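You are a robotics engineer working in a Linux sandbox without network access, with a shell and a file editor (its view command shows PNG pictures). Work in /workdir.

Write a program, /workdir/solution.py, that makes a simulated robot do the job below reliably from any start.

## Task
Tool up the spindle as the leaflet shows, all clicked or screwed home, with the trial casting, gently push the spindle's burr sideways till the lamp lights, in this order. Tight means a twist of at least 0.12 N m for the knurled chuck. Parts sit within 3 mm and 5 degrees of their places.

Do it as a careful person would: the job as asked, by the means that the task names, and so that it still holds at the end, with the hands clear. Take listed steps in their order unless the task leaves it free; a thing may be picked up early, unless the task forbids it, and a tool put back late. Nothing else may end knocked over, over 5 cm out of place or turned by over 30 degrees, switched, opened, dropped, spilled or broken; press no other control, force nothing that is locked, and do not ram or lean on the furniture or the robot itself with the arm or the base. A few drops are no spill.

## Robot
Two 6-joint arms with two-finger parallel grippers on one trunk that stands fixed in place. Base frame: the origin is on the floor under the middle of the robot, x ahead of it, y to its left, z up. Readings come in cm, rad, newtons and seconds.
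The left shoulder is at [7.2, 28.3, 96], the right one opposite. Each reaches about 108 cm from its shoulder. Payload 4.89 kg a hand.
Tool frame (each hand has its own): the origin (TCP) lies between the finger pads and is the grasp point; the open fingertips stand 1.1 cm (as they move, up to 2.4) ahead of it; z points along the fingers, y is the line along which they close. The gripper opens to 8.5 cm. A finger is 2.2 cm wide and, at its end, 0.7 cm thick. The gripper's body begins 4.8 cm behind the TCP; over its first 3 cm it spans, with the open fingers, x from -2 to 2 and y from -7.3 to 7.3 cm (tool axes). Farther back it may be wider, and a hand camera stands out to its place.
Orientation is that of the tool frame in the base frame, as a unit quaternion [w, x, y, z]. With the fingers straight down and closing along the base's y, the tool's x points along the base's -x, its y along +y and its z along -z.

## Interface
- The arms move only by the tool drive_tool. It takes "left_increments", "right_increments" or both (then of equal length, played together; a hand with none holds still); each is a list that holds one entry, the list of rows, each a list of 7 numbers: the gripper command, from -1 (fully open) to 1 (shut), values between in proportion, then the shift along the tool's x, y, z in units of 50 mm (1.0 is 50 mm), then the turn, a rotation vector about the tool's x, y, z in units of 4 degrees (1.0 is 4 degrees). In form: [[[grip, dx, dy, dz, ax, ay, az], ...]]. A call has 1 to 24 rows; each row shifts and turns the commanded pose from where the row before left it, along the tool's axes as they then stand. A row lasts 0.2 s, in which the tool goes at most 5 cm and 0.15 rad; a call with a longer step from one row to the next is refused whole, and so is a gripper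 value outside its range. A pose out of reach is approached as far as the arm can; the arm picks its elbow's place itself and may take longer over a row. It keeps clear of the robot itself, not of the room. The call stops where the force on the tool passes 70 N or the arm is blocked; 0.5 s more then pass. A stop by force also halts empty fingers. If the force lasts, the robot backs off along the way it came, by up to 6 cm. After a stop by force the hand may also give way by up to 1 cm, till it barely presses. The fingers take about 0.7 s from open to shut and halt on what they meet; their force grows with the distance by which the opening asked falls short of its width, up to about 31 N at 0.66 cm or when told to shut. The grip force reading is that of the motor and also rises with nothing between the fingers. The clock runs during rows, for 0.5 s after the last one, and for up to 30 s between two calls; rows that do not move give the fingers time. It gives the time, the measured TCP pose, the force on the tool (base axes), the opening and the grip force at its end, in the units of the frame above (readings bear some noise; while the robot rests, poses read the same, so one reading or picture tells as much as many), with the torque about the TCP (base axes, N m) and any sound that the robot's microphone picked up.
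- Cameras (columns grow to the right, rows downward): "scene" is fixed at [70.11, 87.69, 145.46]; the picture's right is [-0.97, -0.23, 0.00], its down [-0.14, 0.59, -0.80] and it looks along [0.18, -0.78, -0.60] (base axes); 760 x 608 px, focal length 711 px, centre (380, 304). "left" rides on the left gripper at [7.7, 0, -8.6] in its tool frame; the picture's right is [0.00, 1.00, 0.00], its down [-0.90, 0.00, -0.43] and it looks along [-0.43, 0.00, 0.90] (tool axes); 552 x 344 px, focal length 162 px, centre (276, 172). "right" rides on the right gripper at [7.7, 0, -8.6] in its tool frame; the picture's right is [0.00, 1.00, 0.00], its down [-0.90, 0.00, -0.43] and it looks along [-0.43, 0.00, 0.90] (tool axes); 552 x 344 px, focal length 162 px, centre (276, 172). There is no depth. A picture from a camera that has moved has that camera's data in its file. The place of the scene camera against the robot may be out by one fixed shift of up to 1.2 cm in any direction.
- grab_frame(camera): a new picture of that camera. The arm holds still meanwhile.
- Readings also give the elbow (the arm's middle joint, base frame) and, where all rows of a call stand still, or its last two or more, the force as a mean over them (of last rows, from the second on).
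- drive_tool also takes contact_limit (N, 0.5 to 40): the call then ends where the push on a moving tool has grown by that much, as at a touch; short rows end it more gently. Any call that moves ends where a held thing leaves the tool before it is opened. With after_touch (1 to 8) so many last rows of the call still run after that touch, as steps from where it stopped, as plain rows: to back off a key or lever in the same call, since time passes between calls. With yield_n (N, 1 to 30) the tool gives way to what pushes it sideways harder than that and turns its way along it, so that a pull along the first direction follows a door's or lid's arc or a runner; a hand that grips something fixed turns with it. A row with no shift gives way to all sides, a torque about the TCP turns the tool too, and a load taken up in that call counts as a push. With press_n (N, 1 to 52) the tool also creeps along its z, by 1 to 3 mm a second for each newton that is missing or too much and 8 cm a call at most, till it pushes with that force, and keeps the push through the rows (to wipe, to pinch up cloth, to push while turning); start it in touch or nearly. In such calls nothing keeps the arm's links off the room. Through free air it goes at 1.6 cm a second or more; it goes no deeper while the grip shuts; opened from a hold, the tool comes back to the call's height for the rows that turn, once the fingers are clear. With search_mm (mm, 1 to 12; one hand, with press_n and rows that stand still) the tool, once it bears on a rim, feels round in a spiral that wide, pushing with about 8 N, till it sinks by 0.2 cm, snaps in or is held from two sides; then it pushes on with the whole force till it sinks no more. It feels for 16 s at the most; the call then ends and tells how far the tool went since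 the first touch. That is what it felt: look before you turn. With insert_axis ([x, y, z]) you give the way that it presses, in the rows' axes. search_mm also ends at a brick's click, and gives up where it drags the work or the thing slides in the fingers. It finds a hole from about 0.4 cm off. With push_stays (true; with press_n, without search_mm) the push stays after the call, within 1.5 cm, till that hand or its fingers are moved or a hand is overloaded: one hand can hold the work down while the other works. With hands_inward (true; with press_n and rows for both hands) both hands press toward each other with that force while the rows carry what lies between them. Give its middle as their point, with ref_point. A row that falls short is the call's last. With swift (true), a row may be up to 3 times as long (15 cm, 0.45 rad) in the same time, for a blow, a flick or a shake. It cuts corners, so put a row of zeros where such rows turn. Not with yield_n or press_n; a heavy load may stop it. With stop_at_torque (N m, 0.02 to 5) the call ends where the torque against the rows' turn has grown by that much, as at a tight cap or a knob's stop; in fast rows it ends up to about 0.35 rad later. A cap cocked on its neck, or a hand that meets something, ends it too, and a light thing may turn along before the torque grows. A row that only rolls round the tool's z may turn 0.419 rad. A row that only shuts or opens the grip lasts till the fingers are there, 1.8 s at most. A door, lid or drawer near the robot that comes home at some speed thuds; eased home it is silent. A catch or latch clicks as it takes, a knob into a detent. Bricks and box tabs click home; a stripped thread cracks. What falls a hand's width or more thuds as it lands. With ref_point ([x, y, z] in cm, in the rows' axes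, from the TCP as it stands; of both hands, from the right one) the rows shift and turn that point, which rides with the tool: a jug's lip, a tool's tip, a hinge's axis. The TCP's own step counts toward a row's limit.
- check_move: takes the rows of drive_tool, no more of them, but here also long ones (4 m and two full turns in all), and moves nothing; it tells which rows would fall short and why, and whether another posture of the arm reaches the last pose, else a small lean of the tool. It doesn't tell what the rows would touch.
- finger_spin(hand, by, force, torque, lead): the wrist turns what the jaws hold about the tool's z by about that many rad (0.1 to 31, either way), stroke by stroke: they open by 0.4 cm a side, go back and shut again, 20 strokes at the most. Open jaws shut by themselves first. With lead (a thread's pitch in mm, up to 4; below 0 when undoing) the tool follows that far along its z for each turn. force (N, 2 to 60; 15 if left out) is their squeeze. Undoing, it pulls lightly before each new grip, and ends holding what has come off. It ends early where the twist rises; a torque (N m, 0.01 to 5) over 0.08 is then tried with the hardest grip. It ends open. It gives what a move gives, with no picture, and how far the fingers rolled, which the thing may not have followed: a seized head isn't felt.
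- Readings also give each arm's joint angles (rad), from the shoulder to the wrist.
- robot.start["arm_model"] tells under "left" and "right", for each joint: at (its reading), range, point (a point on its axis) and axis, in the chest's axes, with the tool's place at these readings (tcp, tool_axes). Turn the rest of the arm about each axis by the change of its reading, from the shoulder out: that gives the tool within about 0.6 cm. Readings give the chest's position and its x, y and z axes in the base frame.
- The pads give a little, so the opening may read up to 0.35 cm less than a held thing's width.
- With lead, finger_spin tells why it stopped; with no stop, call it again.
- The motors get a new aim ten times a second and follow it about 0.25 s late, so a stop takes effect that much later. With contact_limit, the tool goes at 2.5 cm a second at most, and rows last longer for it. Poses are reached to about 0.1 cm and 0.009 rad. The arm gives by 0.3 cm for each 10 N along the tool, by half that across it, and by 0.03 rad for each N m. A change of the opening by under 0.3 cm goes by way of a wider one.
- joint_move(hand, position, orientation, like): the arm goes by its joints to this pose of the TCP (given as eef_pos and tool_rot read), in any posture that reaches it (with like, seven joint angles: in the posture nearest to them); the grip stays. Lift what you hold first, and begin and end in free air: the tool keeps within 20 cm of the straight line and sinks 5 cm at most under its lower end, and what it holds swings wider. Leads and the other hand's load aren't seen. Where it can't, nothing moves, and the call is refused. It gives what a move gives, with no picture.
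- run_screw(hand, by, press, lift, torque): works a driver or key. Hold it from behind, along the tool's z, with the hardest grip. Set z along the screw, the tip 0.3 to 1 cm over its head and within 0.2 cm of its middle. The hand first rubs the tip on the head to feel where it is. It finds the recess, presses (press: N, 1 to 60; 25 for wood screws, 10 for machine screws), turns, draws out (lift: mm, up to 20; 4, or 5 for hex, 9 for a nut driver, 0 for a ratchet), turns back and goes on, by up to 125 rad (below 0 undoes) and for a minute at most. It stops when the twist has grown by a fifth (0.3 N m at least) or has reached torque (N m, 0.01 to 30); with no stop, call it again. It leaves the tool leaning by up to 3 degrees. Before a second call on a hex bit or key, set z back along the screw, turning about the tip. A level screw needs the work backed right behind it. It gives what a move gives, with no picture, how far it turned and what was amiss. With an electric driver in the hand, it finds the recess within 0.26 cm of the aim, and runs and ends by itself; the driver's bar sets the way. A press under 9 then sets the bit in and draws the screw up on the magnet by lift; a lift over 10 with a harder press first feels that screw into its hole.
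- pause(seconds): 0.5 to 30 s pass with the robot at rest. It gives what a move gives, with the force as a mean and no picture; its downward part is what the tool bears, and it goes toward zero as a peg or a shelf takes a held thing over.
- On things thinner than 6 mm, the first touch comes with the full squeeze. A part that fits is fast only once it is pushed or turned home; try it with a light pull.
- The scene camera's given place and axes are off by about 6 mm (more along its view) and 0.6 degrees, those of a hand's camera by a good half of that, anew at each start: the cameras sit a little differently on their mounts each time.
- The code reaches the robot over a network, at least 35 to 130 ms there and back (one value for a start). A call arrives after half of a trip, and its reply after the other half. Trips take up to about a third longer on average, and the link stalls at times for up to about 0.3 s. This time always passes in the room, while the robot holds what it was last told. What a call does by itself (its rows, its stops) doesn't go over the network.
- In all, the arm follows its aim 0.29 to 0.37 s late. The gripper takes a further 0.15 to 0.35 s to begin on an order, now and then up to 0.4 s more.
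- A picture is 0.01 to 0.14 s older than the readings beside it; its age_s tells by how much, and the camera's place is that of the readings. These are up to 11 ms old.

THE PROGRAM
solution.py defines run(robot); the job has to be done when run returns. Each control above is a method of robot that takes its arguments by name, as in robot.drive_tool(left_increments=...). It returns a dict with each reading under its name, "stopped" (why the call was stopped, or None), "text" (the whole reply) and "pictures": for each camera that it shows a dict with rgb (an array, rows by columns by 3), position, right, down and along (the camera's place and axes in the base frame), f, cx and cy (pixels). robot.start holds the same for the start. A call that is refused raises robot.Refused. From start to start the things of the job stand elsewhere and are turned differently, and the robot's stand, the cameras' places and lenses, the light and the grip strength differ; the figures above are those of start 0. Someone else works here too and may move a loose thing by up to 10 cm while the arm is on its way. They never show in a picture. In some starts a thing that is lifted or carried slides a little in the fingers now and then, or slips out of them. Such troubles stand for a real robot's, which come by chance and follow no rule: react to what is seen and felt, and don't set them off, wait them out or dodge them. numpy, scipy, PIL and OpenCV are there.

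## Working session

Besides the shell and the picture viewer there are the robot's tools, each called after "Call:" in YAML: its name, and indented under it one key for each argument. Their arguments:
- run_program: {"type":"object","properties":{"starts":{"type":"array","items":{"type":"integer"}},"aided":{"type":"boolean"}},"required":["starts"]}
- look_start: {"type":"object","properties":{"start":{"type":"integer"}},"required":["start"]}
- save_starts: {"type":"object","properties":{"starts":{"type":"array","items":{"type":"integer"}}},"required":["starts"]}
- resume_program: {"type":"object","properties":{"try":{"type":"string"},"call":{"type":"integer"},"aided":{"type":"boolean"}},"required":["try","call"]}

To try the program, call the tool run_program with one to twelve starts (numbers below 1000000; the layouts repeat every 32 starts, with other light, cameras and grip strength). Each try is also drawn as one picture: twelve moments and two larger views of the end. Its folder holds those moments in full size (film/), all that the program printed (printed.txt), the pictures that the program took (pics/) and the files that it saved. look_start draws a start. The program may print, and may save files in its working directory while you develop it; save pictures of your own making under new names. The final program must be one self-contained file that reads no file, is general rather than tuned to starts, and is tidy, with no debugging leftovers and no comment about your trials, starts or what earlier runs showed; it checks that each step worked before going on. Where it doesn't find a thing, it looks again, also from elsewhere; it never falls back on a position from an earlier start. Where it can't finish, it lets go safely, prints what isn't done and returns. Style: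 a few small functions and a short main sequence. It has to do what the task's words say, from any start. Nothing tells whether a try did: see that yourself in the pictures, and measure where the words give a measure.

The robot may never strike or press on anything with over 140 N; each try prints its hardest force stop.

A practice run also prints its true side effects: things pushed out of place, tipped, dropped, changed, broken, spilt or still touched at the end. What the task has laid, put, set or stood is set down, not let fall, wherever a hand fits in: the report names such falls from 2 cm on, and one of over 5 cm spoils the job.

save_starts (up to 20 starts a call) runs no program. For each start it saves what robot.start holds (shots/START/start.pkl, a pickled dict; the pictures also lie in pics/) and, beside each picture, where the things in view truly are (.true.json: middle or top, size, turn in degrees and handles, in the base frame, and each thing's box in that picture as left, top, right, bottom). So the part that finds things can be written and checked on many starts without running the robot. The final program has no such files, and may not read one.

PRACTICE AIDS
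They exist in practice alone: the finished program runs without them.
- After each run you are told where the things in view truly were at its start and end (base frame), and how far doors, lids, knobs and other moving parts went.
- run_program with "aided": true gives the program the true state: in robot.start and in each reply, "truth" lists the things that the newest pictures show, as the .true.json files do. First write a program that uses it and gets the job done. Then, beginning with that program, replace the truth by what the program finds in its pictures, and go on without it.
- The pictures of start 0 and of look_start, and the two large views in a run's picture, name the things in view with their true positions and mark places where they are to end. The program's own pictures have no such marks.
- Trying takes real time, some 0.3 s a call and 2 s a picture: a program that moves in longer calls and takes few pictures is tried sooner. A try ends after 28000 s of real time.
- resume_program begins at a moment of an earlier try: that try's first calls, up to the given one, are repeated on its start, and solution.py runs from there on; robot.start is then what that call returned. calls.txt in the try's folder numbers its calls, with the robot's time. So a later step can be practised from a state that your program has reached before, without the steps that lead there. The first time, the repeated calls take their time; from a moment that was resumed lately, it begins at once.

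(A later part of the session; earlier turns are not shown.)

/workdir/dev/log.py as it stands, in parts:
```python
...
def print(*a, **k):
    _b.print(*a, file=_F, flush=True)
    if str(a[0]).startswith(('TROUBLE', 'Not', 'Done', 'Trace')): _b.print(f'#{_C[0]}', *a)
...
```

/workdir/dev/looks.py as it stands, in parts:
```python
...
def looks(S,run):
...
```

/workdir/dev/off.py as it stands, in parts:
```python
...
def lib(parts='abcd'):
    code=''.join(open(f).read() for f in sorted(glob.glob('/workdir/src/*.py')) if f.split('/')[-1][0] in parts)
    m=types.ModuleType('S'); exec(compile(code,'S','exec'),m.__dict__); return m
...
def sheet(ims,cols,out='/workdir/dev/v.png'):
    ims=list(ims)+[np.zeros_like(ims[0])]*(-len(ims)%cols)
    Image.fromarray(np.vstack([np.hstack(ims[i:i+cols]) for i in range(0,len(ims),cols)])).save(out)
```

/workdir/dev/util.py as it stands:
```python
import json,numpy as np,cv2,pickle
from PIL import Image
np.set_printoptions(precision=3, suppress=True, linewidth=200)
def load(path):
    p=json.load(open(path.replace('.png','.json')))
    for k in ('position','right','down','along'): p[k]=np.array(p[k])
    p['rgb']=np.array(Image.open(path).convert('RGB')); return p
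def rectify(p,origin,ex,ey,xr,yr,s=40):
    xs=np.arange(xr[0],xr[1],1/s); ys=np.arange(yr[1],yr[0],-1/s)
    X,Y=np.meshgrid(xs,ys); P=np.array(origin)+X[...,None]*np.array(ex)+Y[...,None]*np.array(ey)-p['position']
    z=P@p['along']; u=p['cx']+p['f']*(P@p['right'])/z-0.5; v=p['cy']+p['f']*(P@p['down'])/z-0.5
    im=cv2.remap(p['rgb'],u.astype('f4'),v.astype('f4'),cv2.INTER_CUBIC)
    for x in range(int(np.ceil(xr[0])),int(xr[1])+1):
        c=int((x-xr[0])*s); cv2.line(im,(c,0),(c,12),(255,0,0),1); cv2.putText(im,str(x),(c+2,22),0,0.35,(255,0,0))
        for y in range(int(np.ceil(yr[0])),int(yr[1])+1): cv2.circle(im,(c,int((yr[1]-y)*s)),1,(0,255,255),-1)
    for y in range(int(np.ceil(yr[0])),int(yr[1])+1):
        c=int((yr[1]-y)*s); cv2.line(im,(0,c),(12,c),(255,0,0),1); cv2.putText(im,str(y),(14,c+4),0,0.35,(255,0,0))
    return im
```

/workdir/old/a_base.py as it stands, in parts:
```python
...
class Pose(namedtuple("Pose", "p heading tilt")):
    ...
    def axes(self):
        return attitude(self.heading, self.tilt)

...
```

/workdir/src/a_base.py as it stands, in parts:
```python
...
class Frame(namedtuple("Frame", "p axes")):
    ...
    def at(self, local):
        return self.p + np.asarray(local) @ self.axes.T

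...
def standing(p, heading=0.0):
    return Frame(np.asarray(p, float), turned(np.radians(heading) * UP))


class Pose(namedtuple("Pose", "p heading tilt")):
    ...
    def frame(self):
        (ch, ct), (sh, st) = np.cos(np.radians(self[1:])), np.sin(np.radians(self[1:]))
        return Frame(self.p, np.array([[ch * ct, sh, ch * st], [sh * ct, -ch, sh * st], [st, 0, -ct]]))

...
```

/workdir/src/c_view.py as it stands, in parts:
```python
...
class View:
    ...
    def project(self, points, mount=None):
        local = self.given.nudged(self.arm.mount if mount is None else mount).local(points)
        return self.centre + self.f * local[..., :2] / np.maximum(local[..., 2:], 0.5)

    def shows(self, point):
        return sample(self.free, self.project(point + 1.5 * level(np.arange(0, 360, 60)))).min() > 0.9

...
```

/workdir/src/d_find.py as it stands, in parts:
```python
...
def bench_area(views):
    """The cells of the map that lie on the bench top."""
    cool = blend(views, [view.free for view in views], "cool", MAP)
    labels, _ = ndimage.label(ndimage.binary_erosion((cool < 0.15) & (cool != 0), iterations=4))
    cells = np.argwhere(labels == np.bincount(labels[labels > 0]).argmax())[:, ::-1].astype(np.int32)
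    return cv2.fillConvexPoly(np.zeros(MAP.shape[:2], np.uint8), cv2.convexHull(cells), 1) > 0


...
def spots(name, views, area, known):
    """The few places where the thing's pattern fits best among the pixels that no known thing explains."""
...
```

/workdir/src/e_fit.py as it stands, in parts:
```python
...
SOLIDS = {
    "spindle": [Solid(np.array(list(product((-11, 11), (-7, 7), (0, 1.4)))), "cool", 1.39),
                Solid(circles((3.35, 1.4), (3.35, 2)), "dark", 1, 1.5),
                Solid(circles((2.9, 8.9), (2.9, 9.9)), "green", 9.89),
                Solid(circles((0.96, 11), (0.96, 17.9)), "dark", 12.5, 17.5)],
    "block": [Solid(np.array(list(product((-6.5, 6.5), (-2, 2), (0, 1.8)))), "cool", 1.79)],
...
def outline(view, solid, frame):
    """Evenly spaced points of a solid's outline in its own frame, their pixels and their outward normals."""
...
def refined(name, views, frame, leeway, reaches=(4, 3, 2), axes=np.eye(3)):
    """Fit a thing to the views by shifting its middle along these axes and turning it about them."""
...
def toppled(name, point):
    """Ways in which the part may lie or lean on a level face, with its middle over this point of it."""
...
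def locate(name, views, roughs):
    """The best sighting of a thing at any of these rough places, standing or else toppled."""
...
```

View /workdir/dev/v.png

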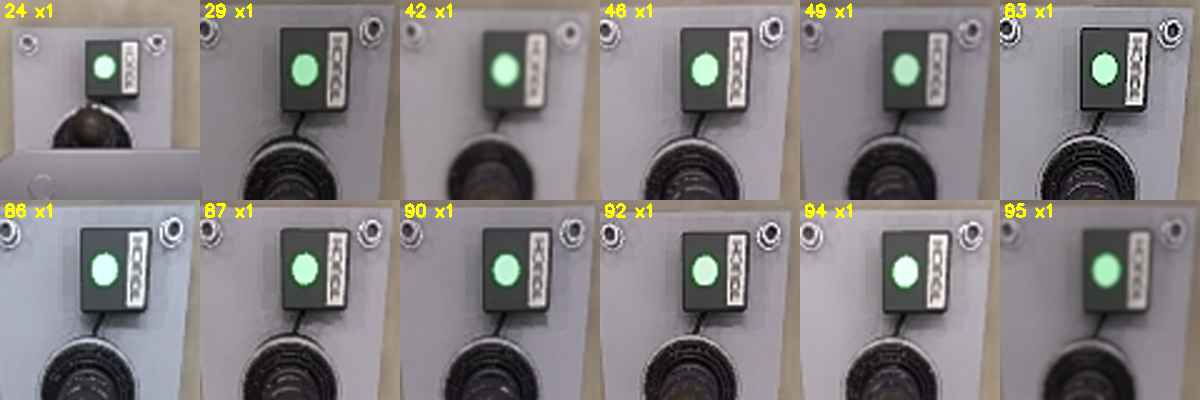

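```bash
cd /workdir && sed -n '/#240 grasp/,/#368 grasp/p' runs/039_start46/log.txt | cut -c1-230 | head -130
```

```text
#240 grasp burr right 34 60 2
  #243 t598.3 r drive2 conta=8 p[ 81.44 -14.04  82.92] h34 t-14 F[-0.6  0.3 -0.6] w0.03  
  #245 fit burr share 0.53 err [ 0.17 -0.03 -0.42] tilt est 73.8 true 83
  #246 t602.1 r drive7 conta=4 p[ 81.12 -14.01  79.71] h34 t-14 F[0.1 0.2 0.6] w3.43  
  #247 fit burr share 0.48 err [ 0.18 -0.17 -0.42] tilt est 73.8 true 83
  #248 t604.1 r drive5 conta=4 p[ 81.25 -14.18  77.23] h34 t-14 F[ 0.8 -1.5  0.9] w3.43  
  #249 fit burr share 0.51 err [ 0.19 -0.12 -0.42] tilt est 73.8 true 83
  #252 t607.8 r drive2  p[ 81.07 -13.82  80.83] h34 t-14 F[-0.1  0.7 -0.8] w1.58 foot [ -1.98 -19.33   3.6 ] 
  #253 look: held burr true-spindle [ -0.3 -17.7   4.7] tilt 82 in tool [-1.07 -0.03  2.46]
  #253 fit burr share 0.52 err [ 0.08 -0.16 -0.44] tilt est 73.9 true 82
  #253 fit burr share 0.52 err [ 0.03 -0.2  -0.39] tilt est 77.5 true 82
  #254 t614.0 r drive24  p[68.39 -5.38 90.98] h49 t56 F[ 0.4 -0.6  0.1] w1.58 foot [-10.32  -7.39  12.2 ] 
  #255 t617.5 r drive14  p[ 78.53   1.61 102.68] h50 t60 F[-0.3 -0.3  0.2] w1.58 foot [ 0.   -0.14 24.03] 
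  #256 look: held burr true-spindle [-0.4 -0.1 26.5] tilt 9 in tool [-1.06  0.01  2.54]
  #257 t618.5 r joint0  p[ 78.5    1.82 101.63] h50 t60 F[ 0.2  0.5 -0.3] w1.58 foot [-0.02  0.07 22.98] 
  #258 t619.4 r joint0  p[ 78.5    1.81 101.31] h50 t60 F[-0.1  0.1 -0.7] w1.58 foot [-0.02  0.06 22.66] 
  #259 t622.1 r drive10 press=4 p[78.56  1.82 99.63] h50 t60 F[-0.1 -0.3  0.2] w1.58 foot [ 0.04  0.07 20.98] 
  #260 t624.8 r drive10 press=4 p[78.52  1.81 99.61] h50 t60 F[0.4 0.  4.9] w1.58 foot [ 0.01  0.08 20.97] 
  #261 t626.7 r drive6 press=4 p[ 78.51   1.79 100.79] h50 t60 F[-0.6  0.2 -0.2] w1.58 foot [-0.02  0.04 22.14] 
  #262 t628.6 r drive6 press=4 p[ 78.5    1.78 101.84] h50 t60 F[ 0.3 -0.6 -1.3] w1.58 foot [-0.03  0.03 23.19] 
  #263 t629.5 r joint0  p[ 78.68   1.91 101.68] h50 t60 F[-0.4 -0.7 -1. ] w1.58 foot [ 0.15  0.16 23.03] 
  #264 t630.4 r joint0  p[ 78.7    1.91 101.26] h50 t60 F[-0.3  0.  -0.6] w1.58 foot [ 0.17  0.16 22.61] 
  #265 t633.3 r drive10 press=4 p[78.7   1.91 99.62] h50 t60 F[-0.2 -1.   1.7] w1.58 foot [ 0.18  0.18 20.97] 
  #266 t636.0 r drive10 press=4 p[78.66  1.88 99.61] h50 t60 F[0.1 0.4 2.3] w1.58 foot [ 0.14  0.15 20.96] 
  #267 t637.9 r drive6 press=4 p[ 78.65   1.89 100.77] h50 t60 F[-0.2  0.2 -0.7] w1.58 foot [ 0.12  0.14 22.12] 
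  #268 t639.8 r drive6 press=4 p[ 78.67   1.89 101.81] h50 t60 F[-0.1 -0.6 -0.6] w1.58 foot [ 0.14  0.14 23.16] 
  #269 t640.7 r joint0  p[ 78.46   2.   101.66] h50 t60 F[0.3 0.3 0.1] w1.58 foot [-0.07  0.25 23.01] 
  #270 t641.6 r joint0  p[ 78.47   1.97 101.2 ] h50 t60 F[-0.5  0.  -1.4] w1.58 foot [-0.06  0.22 22.55] 
  #271 t644.3 r drive10 press=4 p[78.48  1.96 99.63] h50 t60 F[ 0.1 -0.9 -0.4] w1.58 foot [-0.05  0.21 20.98] 
  #272 t647.0 r drive10 press=4 p[78.45  1.96 99.61] h50 t60 F[-0.7 -0.5  4.4] w1.58 foot [-0.06  0.23 20.97] 
  #273 t648.9 r drive6 press=4 p[ 78.47   1.99 100.76] h50 t60 F[ 0.1 -0.2 -0.4] w1.58 foot [-0.06  0.24 22.11] 
  #274 t650.8 r drive6 press=4 p[ 78.45   1.98 101.76] h50 t60 F[-0.3 -0.6  0.4] w1.58 foot [-0.08  0.23 23.11] 
  #275 t651.7 r joint0  p[ 78.36   1.77 101.68] h50 t60 F[-0.1 -0.1 -0.4] w1.58 foot [-0.17  0.02 23.03] 
  #276 t652.6 r joint0  p[ 78.35   1.79 101.21] h50 t60 F[-0.9  0.  -0.1] w1.58 foot [-0.18  0.04 22.56] 
  #277 t655.3 r drive10 press=4 p[78.36  1.8  99.62] h50 t60 F[0.3 0.8 1.3] w1.58 foot [-0.17  0.05 20.97] 
  #278 t658.0 r drive10 press=4 p[78.28  1.79 99.6 ] h50 t60 F[0.  0.1 3.1] w1.58 foot [-0.23  0.06 20.96] 
  #279 t659.9 r drive6 press=4 p[ 78.32   1.78 100.85] h50 t60 F[ 0.  -0.1 -0.6] w1.58 foot [-0.21  0.03 22.2 ] 
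  #280 t661.8 r drive6 press=4 p[ 78.32   1.77 101.86] h50 t60 F[-1.   0.   0.5] w1.58 foot [-0.21  0.02 23.21] 
  #281 t662.7 r joint0  p[ 78.4    1.6  101.66] h50 t60 F[ 0.2  0.4 -0.3] w1.58 foot [-0.13 -0.15 23.01] 
  #282 t663.6 r joint0  p[ 78.42   1.62 101.22] h50 t60 F[-0.3  0.6 -0.1] w1.58 foot [-0.11 -0.13 22.57] 
  #283 t666.3 r drive10 press=4 p[78.4   1.62 99.61] h50 t60 F[ 0.4  0.  -1. ] w1.58 foot [-0.13 -0.13 20.96] 
  #284 t669.0 r drive10 press=4 p[78.36  1.61 99.59] h50 t60 F[0.8 0.4 4.5] w1.58 foot [-0.15 -0.12 20.95] 
  #285 t670.9 r drive6 press=4 p[ 78.36   1.6  100.8 ] h50 t60 F[ 0.3 -0.3 -0.5] w1.58 foot [-0.17 -0.15 22.15] 
  #286 t672.8 r drive6 press=4 p[ 78.4    1.61 101.82] h50 t60 F[0.  0.  0.1] w1.58 foot [-0.13 -0.14 23.17] 
  #287 t673.7 r joint0  p[ 78.56   1.58 101.69] h50 t60 F[-1.1  0.4 -0.3] w1.58 foot [ 0.03 -0.17 23.04] 
  #288 t674.7 r joint0  p[ 78.58   1.56 101.25] h50 t60 F[-0.7 -0.3 -1.2] w1.58 foot [ 0.05 -0.19 22.6 ] 
  #289 t677.5 r drive10 press=4 p[78.6   1.55 99.62] h50 t60 F[-1.1  0.   0. ] w1.58 foot [ 0.07 -0.2  20.97] 
  #290 t680.2 r drive10 press=4 p[78.57  1.54 99.6 ] h50 t60 F[ 0.4 -1.   4. ] w1.58 foot [ 0.06 -0.19 20.96] 
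  #291 t682.1 r drive6 press=4 p[ 78.6    1.54 100.76] h50 t60 F[ 0.3  0.5 -1.1] w1.58 foot [ 0.07 -0.21 22.11] 
  #292 t684.0 r drive6 press=4 p[ 78.61   1.53 101.8 ] h50 t60 F[-0.2  0.5 -0.2] w1.58 foot [ 0.08 -0.22 23.15] 
  #293 t684.9 r joint0  p[ 78.73   1.73 101.68] h50 t60 F[ 0.1 -0.8  0. ] w1.58 foot [ 0.2  -0.02 23.03] 
  #294 t685.8 r joint0  p[ 78.72   1.73 101.25] h50 t60 F[-0.2  0.1 -0.5] w1.58 foot [ 0.19 -0.02 22.6 ] 
  #295 t688.5 r drive10 press=4 p[78.74  1.73 99.62] h50 t60 F[-0.3 -0.2  0.5] w1.58 foot [ 0.21 -0.02 20.97] 
  #296 t691.2 r drive10 press=4 p[78.71  1.71 99.6 ] h50 t60 F[0.  0.8 4.5] w1.58 foot [ 0.2  -0.02 20.96] 
  #297 t693.1 r drive6 press=4 p[ 78.7    1.72 100.78] h50 t60 F[ 0.8  0.  -0.2] w1.58 foot [ 0.17 -0.03 22.13] 
  #298 t695.1 r drive6 press=4 p[ 78.71   1.74 101.8 ] h50 t60 F[-0.6 -0.8 -0.4] w1.58 foot [ 0.18 -0.01 23.15] 
  #299 t696.0 r joint0  p[ 78.87   2.13 101.68] h50 t60 F[-0.6 -0.7 -0.1] w1.58 foot [ 0.34  0.38 23.03] 
  #300 t697.0 r joint0  p[ 78.85   2.1  101.26] h50 t60 F[ 0.3  0.4 -0.1] w1.58 foot [ 0.32  0.35 22.61] 
  #301 t699.6 r drive10 press=4 p[78.85  2.11 99.62] h50 t60 F[-0.7  0.5  1. ] w1.58 foot [ 0.32  0.36 20.97] 
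  #302 t702.4 r drive10 press=4 p[78.81  2.08 99.61] h50 t60 F[-0.5 -0.3  3.7] w1.58 foot [ 0.29  0.34 20.96] 
  #303 t704.3 r drive6 press=4 p[ 78.8    2.07 100.78] h50 t60 F[-1.  -0.1 -0.2] w1.58 foot [ 0.27  0.32 22.13] 
  #304 t706.2 r drive6 press=4 p[ 78.83   2.07 101.79] h50 t60 F[ 0.   0.8 -0.8] w1.58 foot [ 0.31  0.32 23.14] 
  #305 t707.1 r joint0  p[ 78.2    1.46 101.62] h50 t60 F[ 0.  -0.8 -1.3] w1.58 foot [-0.32 -0.29 22.97] 
  #306 t708.0 r joint0  p[ 78.18   1.44 101.22] h50 t60 F[ 0.5 -0.1  0.1] w1.58 foot [-0.34 -0.31 22.57] 
  #307 t710.7 r drive10 press=4 p[78.22  1.44 99.55] h50 t60 F[-0.4 -0.2  0.3] w1.58 foot [-0.3  -0.31 20.9 ] 
  #308 t713.4 r drive10 press=4 p[78.18  1.4  98.46] h50 t60 F[-1.6 -0.7  0. ] w1.58 foot [-0.35 -0.35 19.81] 
  #309 t716.1 r drive10 press=4 p[78.23  1.36 97.78] h50 t60 F[-1.9 -1.5  0.8] w1.58 foot [-0.31 -0.38 19.12] 
  #310 t718.8 r drive10 press=4 p[78.21  1.34 97.33] h50 t60 F[-2.7 -1.6  1.6] w1.58 foot [-0.33 -0.4  18.67] 
  #311 t721.5 r drive10 press=4 p[78.17  1.29 96.93] h50 t60 F[-3.7 -1.6  2.6] w1.58 foot [-0.36 -0.45 18.28] 
  #312 t724.2 r drive10 press=4 p[78.15  1.29 96.67] h50 t60 F[-3.  -1.1  2.3] w1.58 foot [-0.38 -0.46 18.02] 
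  #313 t726.9 r drive10 press=4 p[78.13  1.25 96.47] h50 t60 F[-3.1 -2.9  3.6] w1.58 foot [-0.41 -0.49 17.81] 
  #314 t729.6 r drive10 press=4 p[78.13  1.25 96.45] h50 t60 F[-3.8 -2.6  3.9] w1.58 foot [-0.39 -0.5  17.8 ] 
  #315 t732.3 r drive10 press=7 p[78.13  1.23 96.44] h50 t61 F[-2.6 -2.5  6.6] w1.58 foot [-0.37 -0.5  17.8 ] 
  #316 t735.0 r drive10 press=10 p[78.09  1.25 96.42] h50 t61 F[-3.4 -2.3 10.1] w1.58 foot [-0.4  -0.47 17.79] 
  #317 t736.9 r drive6 press=4 p[78.21  1.4  97.84] h50 t60 F[ 0.2 -0.8  1. ] w1.58 foot [-0.32 -0.35 19.19] 
  #318 t738.8 r drive6 press=4 p[78.21  1.42 98.87] h50 t60 F[ 0.2  0.  -0.3] w1.58 foot [-0.32 -0.33 20.22] 
  #319 t740.7 r drive6 press=4 p[78.22  1.42 99.88] h50 t60 F[ 0.6 -0.1 -0.3] w1.58 foot [-0.31 -0.33 21.23] 
  #320 t742.6 r drive6 press=4 p[ 78.22   1.42 100.93] h50 t60 F[ 0.5 -0.2  0.4] w1.58 foot [-0.31 -0.33 22.28] 
  #321 t744.5 r drive6 press=4 p[ 78.22   1.45 101.91] h50 t60 F[ 0.2  0.4 -0.2] w1.58 foot [-0.31 -0.3  23.26] 
  #322 t745.4 r joint0  p[ 78.53   1.76 101.72] h50 t60 F[ 0.2 -0.1 -0.6] w1.58 foot [ 0.    0.01 23.07] 
  #323 t746.3 r joint0  p[ 78.53   1.73 101.26] h50 t60 F[ 0.   0.2 -0.6] w1.58 foot [ 0.   -0.02 22.61] 
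  #324 t749.0 r drive10 press=4 p[78.55  1.78 99.61] h50 t60 F[-0.8  0.3 -0.1] w1.58 foot [ 0.02  0.03 20.96] 
  #325 t751.7 r drive10 press=4 p[78.52  1.75 98.7 ] h50 t60 F[-1.  -1.   1.5] w1.58 foot [-0.01  0.   20.05] 
  #326 t754.4 r drive10 press=4 p[78.48  1.7  98.01] h50 t60 F[-2.3 -0.6  0.9] w1.58 foot [-0.06 -0.04 19.35] 
  #327 t757.1 r drive10 press=4 p[78.5   1.7  97.47] h50 t60 F[-2.5 -0.8  0.8] w1.58 foot [-0.03 -0.05 18.82] 
  #328 t759.8 r drive10 press=4 p[78.47  1.69 97.24] h50 t60 F[-1.6 -1.4  3.8] w1.58 foot [-0.05 -0.06 18.59] 
  #329 t762.5 r drive10 press=4 p[78.47  1.69 97.24] h50 t60 F[-1.1 -1.5  3.4] w1.58 foot [-0.05 -0.06 18.59] 
  #330 t765.2 r drive10 press=7 p[78.49  1.68 97.22] h50 t60 F[-2.5 -0.9  6.1] w1.58 foot [-0.01 -0.06 18.58] 
  #331 t767.9 r drive10 press=10 p[78.47  1.66 97.21] h50 t61 F[-1.5 -0.7  8.6] w1.58 foot [-0.02 -0.07 18.58] 
TROUBLE the burr did not click home
  #332 t768.8 r drive1  p[78.47  1.66 97.21] h50 t61 F[-0.7 -1.7  7.1] w1.58 foot [-0.02 -0.07 18.58] 
  #333 t774.4 r drive24  p[ 68.9  -11.94  81.26] h41 t19 F[-0.3  0.4 -0.7] w1.58 foot [-12.1  -16.29   2.42] 
  #334 t777.7 r drive13  p[ 81.19 -14.23  81.29] h33 t-15 F[ 0.4 -0.2 -0.6] w1.58 foot [ -2.01 -19.79   4.11] 
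  #335 look: held burr true-spindle [ -0.1 -18.    5.8] tilt 104 in tool [-1.08 -0.06  1.82]
  #335 fit burr share 0.50 err [ 0.06 -0.25 -1.06] tilt est 74.6 true 104
  #335 fit burr share 0.50 err [ 0.16 -0.19 -0.97] tilt est 73.7 true 104
  #336 t780.1 r drive7 conta=3 p[ 81.12 -13.73  78.36] h34 t-13 F[-0.7  0.3  0.1] w1.58 foot [ -1.91 -19.27   1.11] 
  #337 t781.0 r drive1  p[ 81.12 -13.75  78.35] h34 t-13 F[ 0.4 -0.1  0.3] w1.58 foot [ -1.91 -19.29   1.1 ] 
  #338 t783.7 r drive10 press=2 p[ 81.1  -13.75  77.48] h34 t-13 F[-0.5  0.  -0.4] w1.58 foot [ -1.93 -19.29   0.23] 
  #339 t786.4 r drive10 press=2 p[ 81.11 -13.73  76.71] h34 t-13 F[ 0.1 -0.1  1.4] w1.58 foot [ -1.92 -19.27  -0.54] 
  #340 t789.1 r drive10 press=2 p[ 81.11 -13.73  76.71] h34 t-13 F[0.1 0.2 2. ] w1.58 foot [ -1.92 -19.27  -0.54] 
  #360 t824.8 l drive2 conta=8 p[91.93  0.29 88.45] h30 t35 F[ 0.8 -0.1  0.5] w0.02  
  #363 t830.7 l drive3 conta=8 p[90.15 19.73 89.1 ] h40 t20 F[ 0.1 -0.3 -0.3] w0.02  
locate casting 0.91 [84.79 26.49 74.  ] [0. 0. 1.] true [84.8, 26.5, 76.3] 0
locate burr 0.52 [ 77.58 -16.18  74.27] [0.81 0.58 0.12] true [79.4, -14.8, 74.6] 83
#368 grasp burr right 35 60 2
```

```bash
cd /workdir && grep -n "locate\|TROUBLE\|grasp" runs/039_start46/log.txt | cut -c1-200; cat dev/t23.py; cat dev/looks.py
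```

```text
4:locate casting 0.84 [84.8  26.48 74.  ] [0. 0. 1.] true [84.8, 26.5, 76.3] 0
5:locate boot 0.89 [100.05  -6.49  74.  ] [0. 0. 1.] true [100.0, -6.5, 75.6] 0
6:locate block 0.92 [ 91.54 -25.94  74.  ] [0. 0. 1.] true None None
7:locate ring 0.63 [ 82.07 -41.58  74.  ] [0. 0. 1.] true [82.0, -41.6, 74.5] 0
8:locate chuck 0.75 [ 77.43 -21.55  74.  ] [0. 0. 1.] true [77.3, -21.6, 75.6] 0
9:locate burr 0.81 [93.86 -6.59 74.  ] [0. 0. 1.] true [93.8, -6.7, 76.4] 0
10:#59 grasp boot right 0 37 2
35:#90 grasp ring right 10 45 2
60:#120 grasp chuck right 20 45 2
67:TROUBLE the chuck is not in the fingers as it should be
69:locate casting 0.95 [84.8  26.49 74.  ] [0. 0. 1.] true [84.8, 26.5, 76.3] 0
70:locate chuck 0.64 [ 79.19 -24.21  75.35] [ 0.49 -0.86 -0.14] true [79.9, -25.6, 75.2] 98
71:locate burr 0.83 [93.8  -6.67 74.  ] [0. 0. 1.] true [93.8, -6.7, 76.4] 0
72:#158 grasp chuck right -60 55 2
102:#201 grasp burr right 30 10 2
113:TROUBLE the right arm did not arrive (stopped in row 9 (right hand): the held thing left the tool; the commanded pose 
115:locate casting 0.82 [84.76 26.46 74.  ] [0. 0. 1.] true [84.8, 26.5, 76.3] 0
116:locate burr 0.44 [ 78.08 -16.07  73.52] [0.8  0.53 0.28] true [79.8, -14.9, 74.6] 83
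117:#240 grasp burr right 34 60 2
206:TROUBLE the burr did not click home
220:locate casting 0.91 [84.79 26.49 74.  ] [0. 0. 1.] true [84.8, 26.5, 76.3] 0
221:locate burr 0.52 [ 77.58 -16.18  74.27] [0.81 0.58 0.12] true [79.4, -14.8, 74.6] 83
222:#368 grasp burr right 35 60 2
246:#396 grasp casting left 76 0 2
"locate fallen parts in the searches of a run"
from looks import *
S=lib('abcdefg'); import mk
run,name=sys.argv[1],sys.argv[2]; L=looks(S,'/workdir/runs/'+run); st=mk.state('/workdir/runs/'+run,int(sys.argv[3]))
F=lambda f:S.Frame(np.array(f[0]),np.array(f[1])); groups=[]; last=-9
for l in L:
    if l['by']=='view_from' and l['call']>int(sys.argv[3]):
        if not groups or len(groups[-1])>=9 or l['call']-last>9: groups.append([])
        groups[-1].append(l); last=l['call']
b=S.Bench(types.SimpleNamespace(start=pickle.load(open('/workdir/shots/0/start.pkl','rb')))); b.area=np.unpackbits(np.frombuffer(st['area'],np.uint8))[:np.prod(st['shape'])].reshape(st['shape'])>0
lo=S.locate
def loc(n,v,r):
    x=lo(n,v,r); print(n,round(x.share,2),x.frame and (x.frame.at(H[n]*S.UP),x.frame.axes[:,2]),T.get(N[n],{}).get('centre'),T.get(N[n],{}).get('tilt'),round(time.time()-t,1)); return x
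S.locate=loc
for gp in groups[:int(sys.argv[4])]:
    b.things={n:F(f) for n,f in st['things'].items()}; b.views=[l['view']() for l in gp]; T={}
    for l in gp: T.update(l['truth'])
    t=time.time(); S.place_things(b,[name])
"offline access to the looks of a run"
from off import *
def looks(S,run):
    L=pickle.load(open(run+'/looks.pkl','rb'))
    files=[f for f in sorted(glob.glob(run+'/pics/*.png')) if not f.split('/')[-1].startswith('000') and 'scene' not in f]
    pos={f:np.array(json.load(open(f[:-4]+'.json'))['position']) for f in files}
    st=pickle.load(open('/workdir/shots/0/start.pkl','rb')); rob=types.SimpleNamespace(start=st); i=0
    for l in L:
        j=next((j for j in range(i,len(files)) if np.linalg.norm(pos[files[j]]-l['position'])<0.02),None)
        if j is None: l['file']=None; continue
        i=j+1; l['file']=files[j]
    def view(l):
        a=S.Arm(rob,l['side']); a.frame=S.Frame(*l['frame']); a.opening=l['opening']; a.mount=l['mount']; a.bench_colour=l['colour']
        a.spindle=l['spindle'] and S.Frame(*l['spindle']); a.load=l['load'] and S.Load(l['load'][0],S.Frame(*l['load'][1]))
        p=load(l['file']); v=S.View(a,p); v.raw=p['rgb']; v.file=l['file']; return v
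    for l in L: l['view']=(lambda l=l:view(l))
    return [l for l in L if l['file']]
N=dict(boot='rubber boot',ring='clamp ring',chuck='knurled chuck',burr='round burr',casting='trial casting',spindle='test spindle')
H=dict(boot=1.6,ring=0.55,chuck=1.58,burr=2.37,casting=2.3,spindle=5.45)
np.set_printoptions(precision=2,suppress=True,linewidth=200)
```

```bash
cd /workdir/dev && cat off.py && cat > t24.py <<'EOF'
from looks import *
S=lib('abcdefg'); L=looks(S,'/workdir/runs/039_start46')
ims=[]
sel=[l for l in L if 214<l['call']<254]
P=np.array([79.8,-14.9,74.6])
vs=[(l,l['view']()) for l in sel]
vs=[(l,v) for l,v in vs if v.shows(P)]
near=sorted([v for l,v in vs if l['by']=='view_from'],key=lambda v:np.linalg.norm(v.given.p-P))[:4]
ball=P+1.58*np.array([0.81,0.58,0.12])
rough=S.standing([ball[0],ball[1],74])
tried=[S.refined('burr',near,f,S.ANYHOW*[1,1,0,0,0,1]) for f in S.toppled('burr',rough.p)]
for t in sorted(tried,key=lambda t:-t.share)[:6]: print(round(t.share,2),t.frame.at(2.37*S.UP),t.frame.axes[:,2])
best=max(tried,key=lambda t:t.share).frame
for l,v in vs:
    c=v.project(P[None])[0].astype(int); k=5
    im=cv2.resize(np.pad(v.raw,((60,60),(60,60),(0,0)))[c[1]+30:c[1]+90,c[0]+30:c[0]+90],None,fx=k,fy=k,interpolation=cv2.INTER_CUBIC)
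    for s in S.SOLIDS['burr']:
        for p in S.outline(v,s,best)[1]: cv2.circle(im,tuple(((p-c+30.5)*k).astype(int)),1,(0,255,0),-1)
    cv2.putText(im,str(l['call']),(4,16),0,0.55,(255,255,0),2); ims.append(im)
sheet(ims,4)
EOF
python t24.py
```

```text
"offline helpers: fake arms and views from saved pictures"
import sys,glob,json,types,pickle,time
sys.path.insert(0,'/workdir/dev')
import numpy as np,cv2
from util import load,Image
def lib(parts='abcd'):
    code=''.join(open(f).read() for f in sorted(glob.glob('/workdir/src/*.py')) if f.split('/')[-1][0] in parts)
    m=types.ModuleType('S'); exec(compile(code,'S','exec'),m.__dict__); return m
NOM=None
def views_of(S,files,opening=0.0,arms=None):
    st=pickle.load(open('/workdir/shots/0/start.pkl','rb'))
    rob=types.SimpleNamespace(start=st)
    if arms is None: arms={s:S.Arm(rob,s) for s in('left','right')}
    out=[]
    for f in files:
        side=f.split('_')[-1][:-4]; a=arms[side]; p=load(f)
        a0=S.Arm(rob,side); q=st['pictures'][side]
        lens=a0.frame.relative(S.Frame(np.array(q['position']),np.column_stack([q[k] for k in('right','down','along')])))
        cam=S.Frame(p['position'],np.column_stack([p[k] for k in('right','down','along')]))
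        a.frame=cam.carry(lens.relative(S.Frame(np.zeros(3),np.eye(3)))); a.opening=opening
        v=S.View(a,p); v.file=f; v.raw=p['rgb']; out.append(v)
    return out,arms
def truth(start):
    T={}
    for f in glob.glob(f'/workdir/shots/{start%32}/pics/*.true.json'):
        for t in json.load(open(f))['things']: T[t['name']]=t
    return T
def overlay(S,v,solids,frame,reach=2,zoom=5,size=(180,130),feature=None,gain=1):
    pts,n,tg,stg=S.edges(v,solids,frame,reach); stg=stg*0.08
    px=v.project(frame.at(pts)); c=(px.min(0)+px.max(0))/2 if len(px) else v.project(frame.p)
    o=c-np.array(size)/2
    M=np.array([[zoom,0,-o[0]*zoom],[0,zoom,-o[1]*zoom]],float)
    src=v.raw if feature is None else np.dstack([np.clip(getattr(v,feature)*200+40,0,255).astype('u1')]*3)
    im=cv2.warpAffine(np.clip(src*float(gain),0,255).astype('u1'),M,(size[0]*zoom,size[1]*zoom),flags=cv2.INTER_CUBIC)
    for a,b,s in zip(px,tg,stg):
        cv2.circle(im,tuple(((a-o)*zoom).round().astype(int)),1,(0,255,0),-1)
        if s>0.03: cv2.circle(im,tuple(((b-o)*zoom).round().astype(int)),1,(255,0,0),-1)
    return im
def sheet(ims,cols,out='/workdir/dev/v.png'):
    ims=list(ims)+[np.zeros_like(ims[0])]*(-len(ims)%cols)
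    Image.fromarray(np.vstack([np.hstack(ims[i:i+cols]) for i in range(0,len(ims),cols)])).save(out)
0.58 [ 79.91 -14.91  74.56] [0.82 0.56 0.12]
0.57 [ 79.9  -14.9   74.56] [0.83 0.55 0.12]
0.57 [ 79.92 -14.91  74.56] [0.82 0.56 0.12]
0.56 [ 79.93 -14.93  74.56] [0.81 0.57 0.12]
0.45 [ 79.8  -14.72  74.56] [0.89 0.45 0.12]
0.4 [ 82.42 -13.02  74.56] [-0.77 -0.63  0.12]
```

View /workdir/dev/v.png

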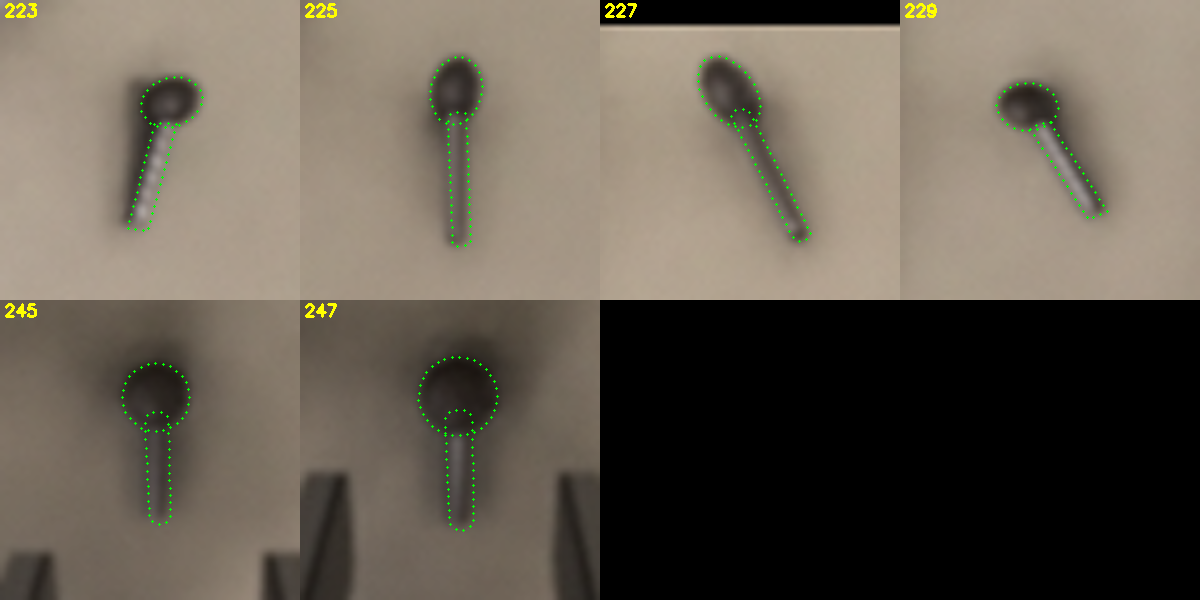

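```bash
cd /workdir/dev && cat > t25.py <<'EOF'
from looks import *
S=lib('abcdefg'); L=looks(S,'/workdir/runs/039_start46')
first=[l['view']() for l in L if l['by']=='first_look']
views=[l['view']() for l in L if 214<l['call']<240 and l['by']=='view_from']
area=S.bench_area(first); sp=views[0].arm.spindle
known={'spindle':sp,'block':S.standing([91.54,-25.94,74],0)}
roughs=S.spots('burr',views,area,known); print([r.p for r in roughs])
rf=S.refined
def r2(name,views,frame,leeway,*a):
    x=rf(name,views,frame,leeway,*a)
    if x.share>0.35: print('  ',leeway,round(x.share,2),x.frame.at(2.37*S.UP),x.frame.axes[:,2])
    return x
S.refined=r2
x=S.locate('burr',views,roughs); print(x.share,x.frame.at(2.37*S.UP),x.frame.axes[:,2])
EOF
python t25.py
```

```text
[array([113.5 ,  37.75,  74.  ]), array([109.5,  49.5,  74. ]), array([88.5, 23.5, 74. ]), array([79.75, 27.5 , 74.  ])]
   [0.5  0.5  0.   0.   0.   0.05] 0.48 [112.81  37.61  76.37] [0. 0. 1.]
   [0.5 0.5 0.  0.  0.  0.3] 0.37 [113.22  38.79  75.73] [ 0.29 -0.71  0.64]
   [0.5 0.5 0.  0.  0.  0.3] 0.6 [112.39  37.65  75.73] [0.77 0.01 0.64]
   [0.5 0.5 0.  0.  0.  0.3] 0.6 [112.39  37.65  75.73] [0.77 0.01 0.64]
   [0.5 0.5 0.  0.  0.  0.3] 0.6 [112.39  37.65  75.73] [0.77 0.01 0.64]
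   [0.5 0.5 0.  0.  0.  0.3] 0.6 [112.39  37.65  75.73] [0.77 0.01 0.64]
   [0.5 0.5 0.  0.  0.  0.3] 0.37 [114.13  36.56  75.73] [-0.33  0.69  0.64]
   [0.5 0.5 0.  0.  0.  0.3] 0.39 [114.13  36.56  75.73] [-0.34  0.69  0.64]
   [0.5 0.5 0.  0.  0.  0.3] 0.51 [114.82  37.34  75.73] [-0.73  0.22  0.64]
   [0.5 0.5 0.  0.  0.  0.3] 0.68 [114.68  37.06  75.73] [-0.65  0.4   0.64]
   [0.5 0.5 0.  0.  0.  0.3] 0.69 [114.78  38.17  75.73] [-0.71 -0.3   0.64]
   [0.5 0.5 0.  0.  0.  0.3] 0.69 [114.78  38.19  75.73] [-0.7  -0.32  0.64]
   [0.5 0.5 0.  0.  0.  0.3] 0.44 [114.    38.85  75.73] [-0.21 -0.74  0.64]
   [0.5 0.5 0.  0.  0.  0.3] 0.37 [114.42  37.47  74.56] [-0.95  0.3   0.12]
   [0.5 0.5 0.5 0.3 0.3 0.3] 0.55 [114.57  38.36  75.56] [-0.55 -0.44  0.71]
   [0.5 0.5 0.5 0.3 0.3 0.3] 0.7 [114.93  38.07  75.7 ] [-0.75 -0.25  0.61]
   [0.5 0.5 0.5 0.3 0.3 0.3] 0.69 [114.62  36.99  75.59] [-0.57  0.43  0.7 ]
0.63876283 [114.78  38.19  75.73] [-0.7  -0.32  0.64]
```

```bash
cd /workdir/dev && sed -i "s/^roughs=S.spots/known={'spindle':sp}\nfor n in ('casting','leaflet'): known[n]=S.spots(n,first,area,known)[0]\nknown['block']=S.locate('block',views,S.spots('block',views,area,known)).frame\nroughs=S.spots/" t25.py && python t25.py
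```

```text
[array([ 81.25, -14.  ,  74.  ]), array([90.25, 62.  , 74.  ]), array([88.25, 60.5 , 74.  ]), array([77.75, 58.75, 74.  ])]
   [0.5 0.5 0.  0.  0.  0.3] 0.38 [ 80.84 -12.45  74.56] [ 0.22 -0.97  0.12]
   [0.5 0.5 0.  0.  0.  0.3] 0.37 [ 80.82 -12.45  74.56] [ 0.24 -0.96  0.12]
   [0.5 0.5 0.  0.  0.  0.3] 0.39 [ 80.8  -12.46  74.56] [ 0.25 -0.96  0.12]
   [0.5 0.5 0.  0.  0.  0.3] 0.4 [ 79.65 -14.17  74.56] [0.99 0.11 0.12]
   [0.5 0.5 0.  0.  0.  0.3] 0.48 [ 79.76 -14.63  74.56] [0.9  0.42 0.12]
   [0.5 0.5 0.  0.  0.  0.3] 0.47 [ 79.82 -14.75  74.56] [0.86 0.49 0.12]
   [0.5 0.5 0.  0.  0.  0.3] 0.47 [ 79.9  -14.88  74.56] [0.83 0.55 0.12]
   [0.5 0.5 0.  0.  0.  0.3] 0.47 [ 79.91 -14.87  74.56] [0.83 0.55 0.12]
   [0.5 0.5 0.  0.  0.  0.3] 0.45 [ 80.01 -15.01  74.56] [0.76 0.64 0.12]
   [0.5 0.5 0.  0.  0.  0.3] 0.36 [ 82.4  -15.02  74.56] [-0.76  0.64  0.12]
   [0.5 0.5 0.  0.  0.  0.3] 0.36 [ 82.7  -14.5   74.56] [-0.94  0.32  0.12]
   [0.5 0.5 0.  0.  0.  0.3] 0.36 [ 82.75 -13.72  74.56] [-0.98 -0.16  0.12]
   [0.5 0.5 0.  0.  0.  0.3] 0.36 [ 82.54 -13.16  74.56] [-0.85 -0.52  0.12]
   [0.5 0.5 0.  0.  0.  0.3] 0.35 [ 81.49 -12.43  74.56] [-0.18 -0.98  0.12]
   [0.5 0.5 0.5 0.3 0.3 0.3] 0.59 [ 79.98 -14.81  74.18] [0.8  0.53 0.28]
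   [0.5 0.5 0.5 0.3 0.3 0.3] 0.59 [ 79.97 -14.81  74.18] [0.8  0.53 0.28]
   [0.5 0.5 0.5 0.3 0.3 0.3] 0.59 [ 79.97 -14.81  74.18] [0.8  0.53 0.28]
0.44018468 [ 79.97 -14.81  74.18] [0.8  0.53 0.28]
```

```bash
cd /workdir && sed -n '/#89 grasp/,/#141 grasp/p' runs/039_start42/log.txt | cut -c1-260; grep -l "pop" runs/*/log.txt; grep -h "pop" runs/*/log.txt | cut -c1-250 | head -20
```

```text
#89 grasp ring left -60 45 2
  #91 t206.9 l drive2 conta=8 p[92.66 15.5  82.4 ] h-60 t45 F[0.6 0.4 0.5] w6.93  
  #93 fit ring share 0.95 err [0.06 0.02 0.05] tilt est 0.0 true 0
  #94 t210.5 l drive7 conta=4 p[92.67 15.34 79.48] h-60 t45 F[-0.5 -0.1  0.4] w7.61  
  #95 fit ring share 0.96 err [0.04 0.01 0.05] tilt est 0.0 true 0
  #96 t212.7 l drive6 conta=4 p[92.59 15.41 76.97] h-60 t45 F[ 0.5  0.4 -0.1] w7.61  
  #97 fit ring share 0.83 err [ 0.04 -0.01  0.05] tilt est 0.0 true 0
  #100 t217.2 l drive2  p[92.66 15.35 80.08] h-60 t45 F[-0.1  0.3 -0.3] w5.88 foot [17.92 -3.21  3.71] 
  #101 look: held ring true-spindle [18.  -3.2  4.3] tilt 0 in tool [-0.8  -0.03  1.72]
  #101 fit ring share 0.64 err [-0.02 -0.03 -0.04] tilt est 0.5 true 0
  #101 fit ring share 0.60 err [-0.08  0.13  0.45] tilt est 23.9 true 0
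  #102 t223.1 l drive24  p[ 74.55  18.41 100.4 ] h-60 t45 F[ 0.3  0.3 -0.8] w5.87 foot [-0.16 -0.19 24.03] 
  #103 t224.1 l drive1  p[ 74.54  18.38 100.42] h-60 t45 F[ 0.7 -1.1 -0.5] w5.87 foot [-0.17 -0.22 24.05] 
  #104 t225.8 l drive2 conta=8 p[74.69 18.65 98.32] h-60 t45 F[ 0.1  0.  -0.3] w5.87 foot [-0.01  0.06 21.95] 
  #105 look: held ring true-spindle [-0.1  0.3 22.5] tilt 0 in tool [-1.    0.    1.57]
  #106 t226.9 l joint0  p[74.72 18.56 97.23] h-60 t45 F[ 0.2  1.1 -0.2] w5.87 foot [ 0.01 -0.03 20.86] 
  #107 t227.8 l joint0  p[74.73 18.57 96.78] h-60 t45 F[-0.5 -0.1  0.1] w5.87 foot [ 0.02 -0.02 20.41] 
  #108 t230.6 l drive10 press=4 yield=1.5 p[74.72 18.55 95.17] h-60 t45 F[ 0.4  0.6 -0.4] w5.87 foot [ 0.01 -0.04 18.8 ] 
  #109 t233.4 l drive10 press=4 yield=1.5 p[74.74 18.59 93.58] h-60 t45 F[ 0.  -0.5 -0.8] w5.87 foot [ 0.03  0.   17.21] 
  #110 t236.1 l drive10 press=4 yield=1.5 p[74.7  18.56 91.94] h-60 t45 F[-0.3 -0.5 -0.5] w5.87 foot [-0.01 -0.03 15.57] 
  #111 t238.9 l drive10 press=4 yield=1.5 p[74.7  18.54 90.39] h-60 t45 F[-0.7 -0.3 -1.1] w5.87 foot [-0.01 -0.05 14.02] 
  #112 t241.6 l drive10 press=4 yield=1.5 p[74.7  18.59 88.8 ] h-60 t45 F[ 0.5  0.2 -1.1] w5.87 foot [-0.01  0.   12.43] 
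  #113 t244.3 l drive10 press=4 yield=1.5 p[74.7  18.55 87.69] h-60 t45 F[ 1.4 -2.2  1.2] w5.87 foot [-0.01 -0.05 11.32] 
  #114 t247.1 l drive10 press=4 yield=1.5 p[74.71 18.48 86.95] h-60 t46 F[-0.2 -0.4 -0.8] w5.87 foot [ 0.01 -0.14 10.59] 
  #115 t249.8 l drive10 press=4 yield=1.5 p[74.71 18.46 86.67] h-60 t46 F[ 0.4 -0.9  5.4] w5.87 foot [ 0.01 -0.16 10.31] 
  #116 t252.6 l drive10 press=4 yield=1.5 p[74.71 18.46 86.67] h-60 t46 F[ 0.3 -0.8  2.3] w5.87 foot [ 0.01 -0.16 10.31] 
  #117 t255.3 l drive10 press=7 yield=1.5 p[74.71 18.46 86.66] h-60 t46 F[-0.7 -0.9  6.5] w5.87 foot [ 0.02 -0.16 10.3 ] 
  #118 t258.1 l drive10 press=10 yield=1.5 p[74.7  18.46 86.66] h-60 t46 F[-0.4 -1.2  8.7] w5.87 foot [ 0.   -0.16 10.3 ] 
  #119 t260.1 l drive6 press=4 p[74.75 18.43 87.57] h-60 t46 F[ 0.2  0.1 -0.6] w5.87 foot [ 0.04 -0.19 11.21] heard: pop
  #120 t262.1 l drive6 press=4 p[74.74 18.44 88.44] h-60 t46 F[ 0.   0.6 -1.2] w5.87 foot [ 0.04 -0.18 12.08] 
  #121 t264.0 l drive6 press=4 p[74.74 18.46 89.34] h-60 t46 F[-0.4  0.6 -0.6] w5.87 foot [ 0.04 -0.15 12.98] 
  #122 t266.0 l drive6 press=4 p[74.75 18.43 90.28] h-60 t46 F[-0.4 -0.6 -1.1] w5.87 foot [ 0.05 -0.19 13.92] 
  #123 t267.9 l drive6 press=4 p[74.74 18.49 91.23] h-60 t46 F[-0.4  0.3 -0.4] w5.87 foot [ 0.04 -0.13 14.87] 
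  #124 t269.8 l drive6 press=4 p[74.74 18.51 92.18] h-60 t46 F[ 0.4  0.2 -0.3] w5.87 foot [ 0.04 -0.11 15.82] 
  #125 t271.8 l drive6 press=4 p[74.73 18.45 93.14] h-60 t46 F[ 0.3  0.2 -0.1] w5.87 foot [ 0.03 -0.16 16.78] 
  #126 t273.7 l drive6 press=4 p[74.75 18.46 94.12] h-60 t46 F[ 0.5 -0.2  0.5] w5.87 foot [ 0.05 -0.16 17.76] 
  #127 t275.7 l drive6 press=4 p[74.76 18.44 95.09] h-60 t46 F[-0.2  0.5  0.1] w5.87 foot [ 0.06 -0.17 18.73] 
  #128 t277.6 l drive6 press=4 p[74.76 18.42 96.08] h-60 t46 F[ 0.   0.5 -0.7] w5.87 foot [ 0.05 -0.2  19.72] 
  #129 t279.6 l drive6 press=4 p[74.78 18.44 96.97] h-60 t46 F[-0.4 -0.2 -0.2] w5.87 foot [ 0.08 -0.18 20.61] 
  #130 t280.5 l joint0  p[74.8  18.44 97.2 ] h-60 t45 F[-0.3 -0.4 -0.3] w5.87 foot [ 0.09 -0.16 20.83] 
  #131 t281.4 l joint0  p[74.79 18.4  96.78] h-60 t45 F[ 1.1 -0.2 -0.3] w5.87 foot [ 0.08 -0.2  20.41] 
  #132 t284.2 l drive10 press=4 yield=1.5 p[74.81 18.41 95.18] h-60 t45 F[ 0.6 -0.5 -0.4] w5.87 foot [ 0.1  -0.19 18.81] 
  #133 t286.9 l drive10 press=4 yield=1.5 p[74.83 18.37 93.55] h-60 t45 F[-0.2  0.3 -0.6] w5.87 foot [ 0.12 -0.23 17.18] 
  #134 t289.7 l drive10 press=4 yield=1.5 p[74.86 18.39 91.99] h-60 t45 F[ 0.5  0.  -0.2] w5.87 foot [ 0.15 -0.21 15.62] 
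  #135 t292.4 l drive10 press=4 yield=1.5 p[74.72 18.42 90.41] h-60 t45 F[-0.3  0.1 -0.1] w5.87 foot [ 0.01 -0.18 14.04] 
  #136 t295.2 l drive10 press=4 yield=1.5 p[74.75 18.39 88.76] h-60 t45 F[-0.3  0.1 -0.6] w5.87 foot [ 0.04 -0.2  12.39] 
  #137 t297.9 l drive10 press=4 yield=1.5 p[74.76 18.4  87.21] h-60 t45 F[ 0.  -0.9 -0.3] w5.87 foot [ 0.05 -0.19 10.84] 
  #138 t300.7 l drive10 press=4 yield=1.5 p[74.79 18.4  86.29] h-60 t45 F[ 1.2 -0.2  1.8] w5.87 foot [ 0.07 -0.2   9.92] heard: snap
  #141 look: [('rubber boot', [75.0, 18.0, 85.6], 0), ('clamp ring', [75.0, 18.0, 84.5], 0), ('test spindle', [75.0, 18.0, 79.4], 0), ('test spindle nose', [75.0, 18.0, 88.5], None)] [-0.0, 0.0]
#141 grasp chuck right 20 45 2
runs/039_start42/log.txt
  #119 t260.1 l drive6 press=4 p[74.75 18.43 87.57] h-60 t46 F[ 0.2  0.1 -0.6] w5.87 foot [ 0.04 -0.19 11.21] heard: pop
```

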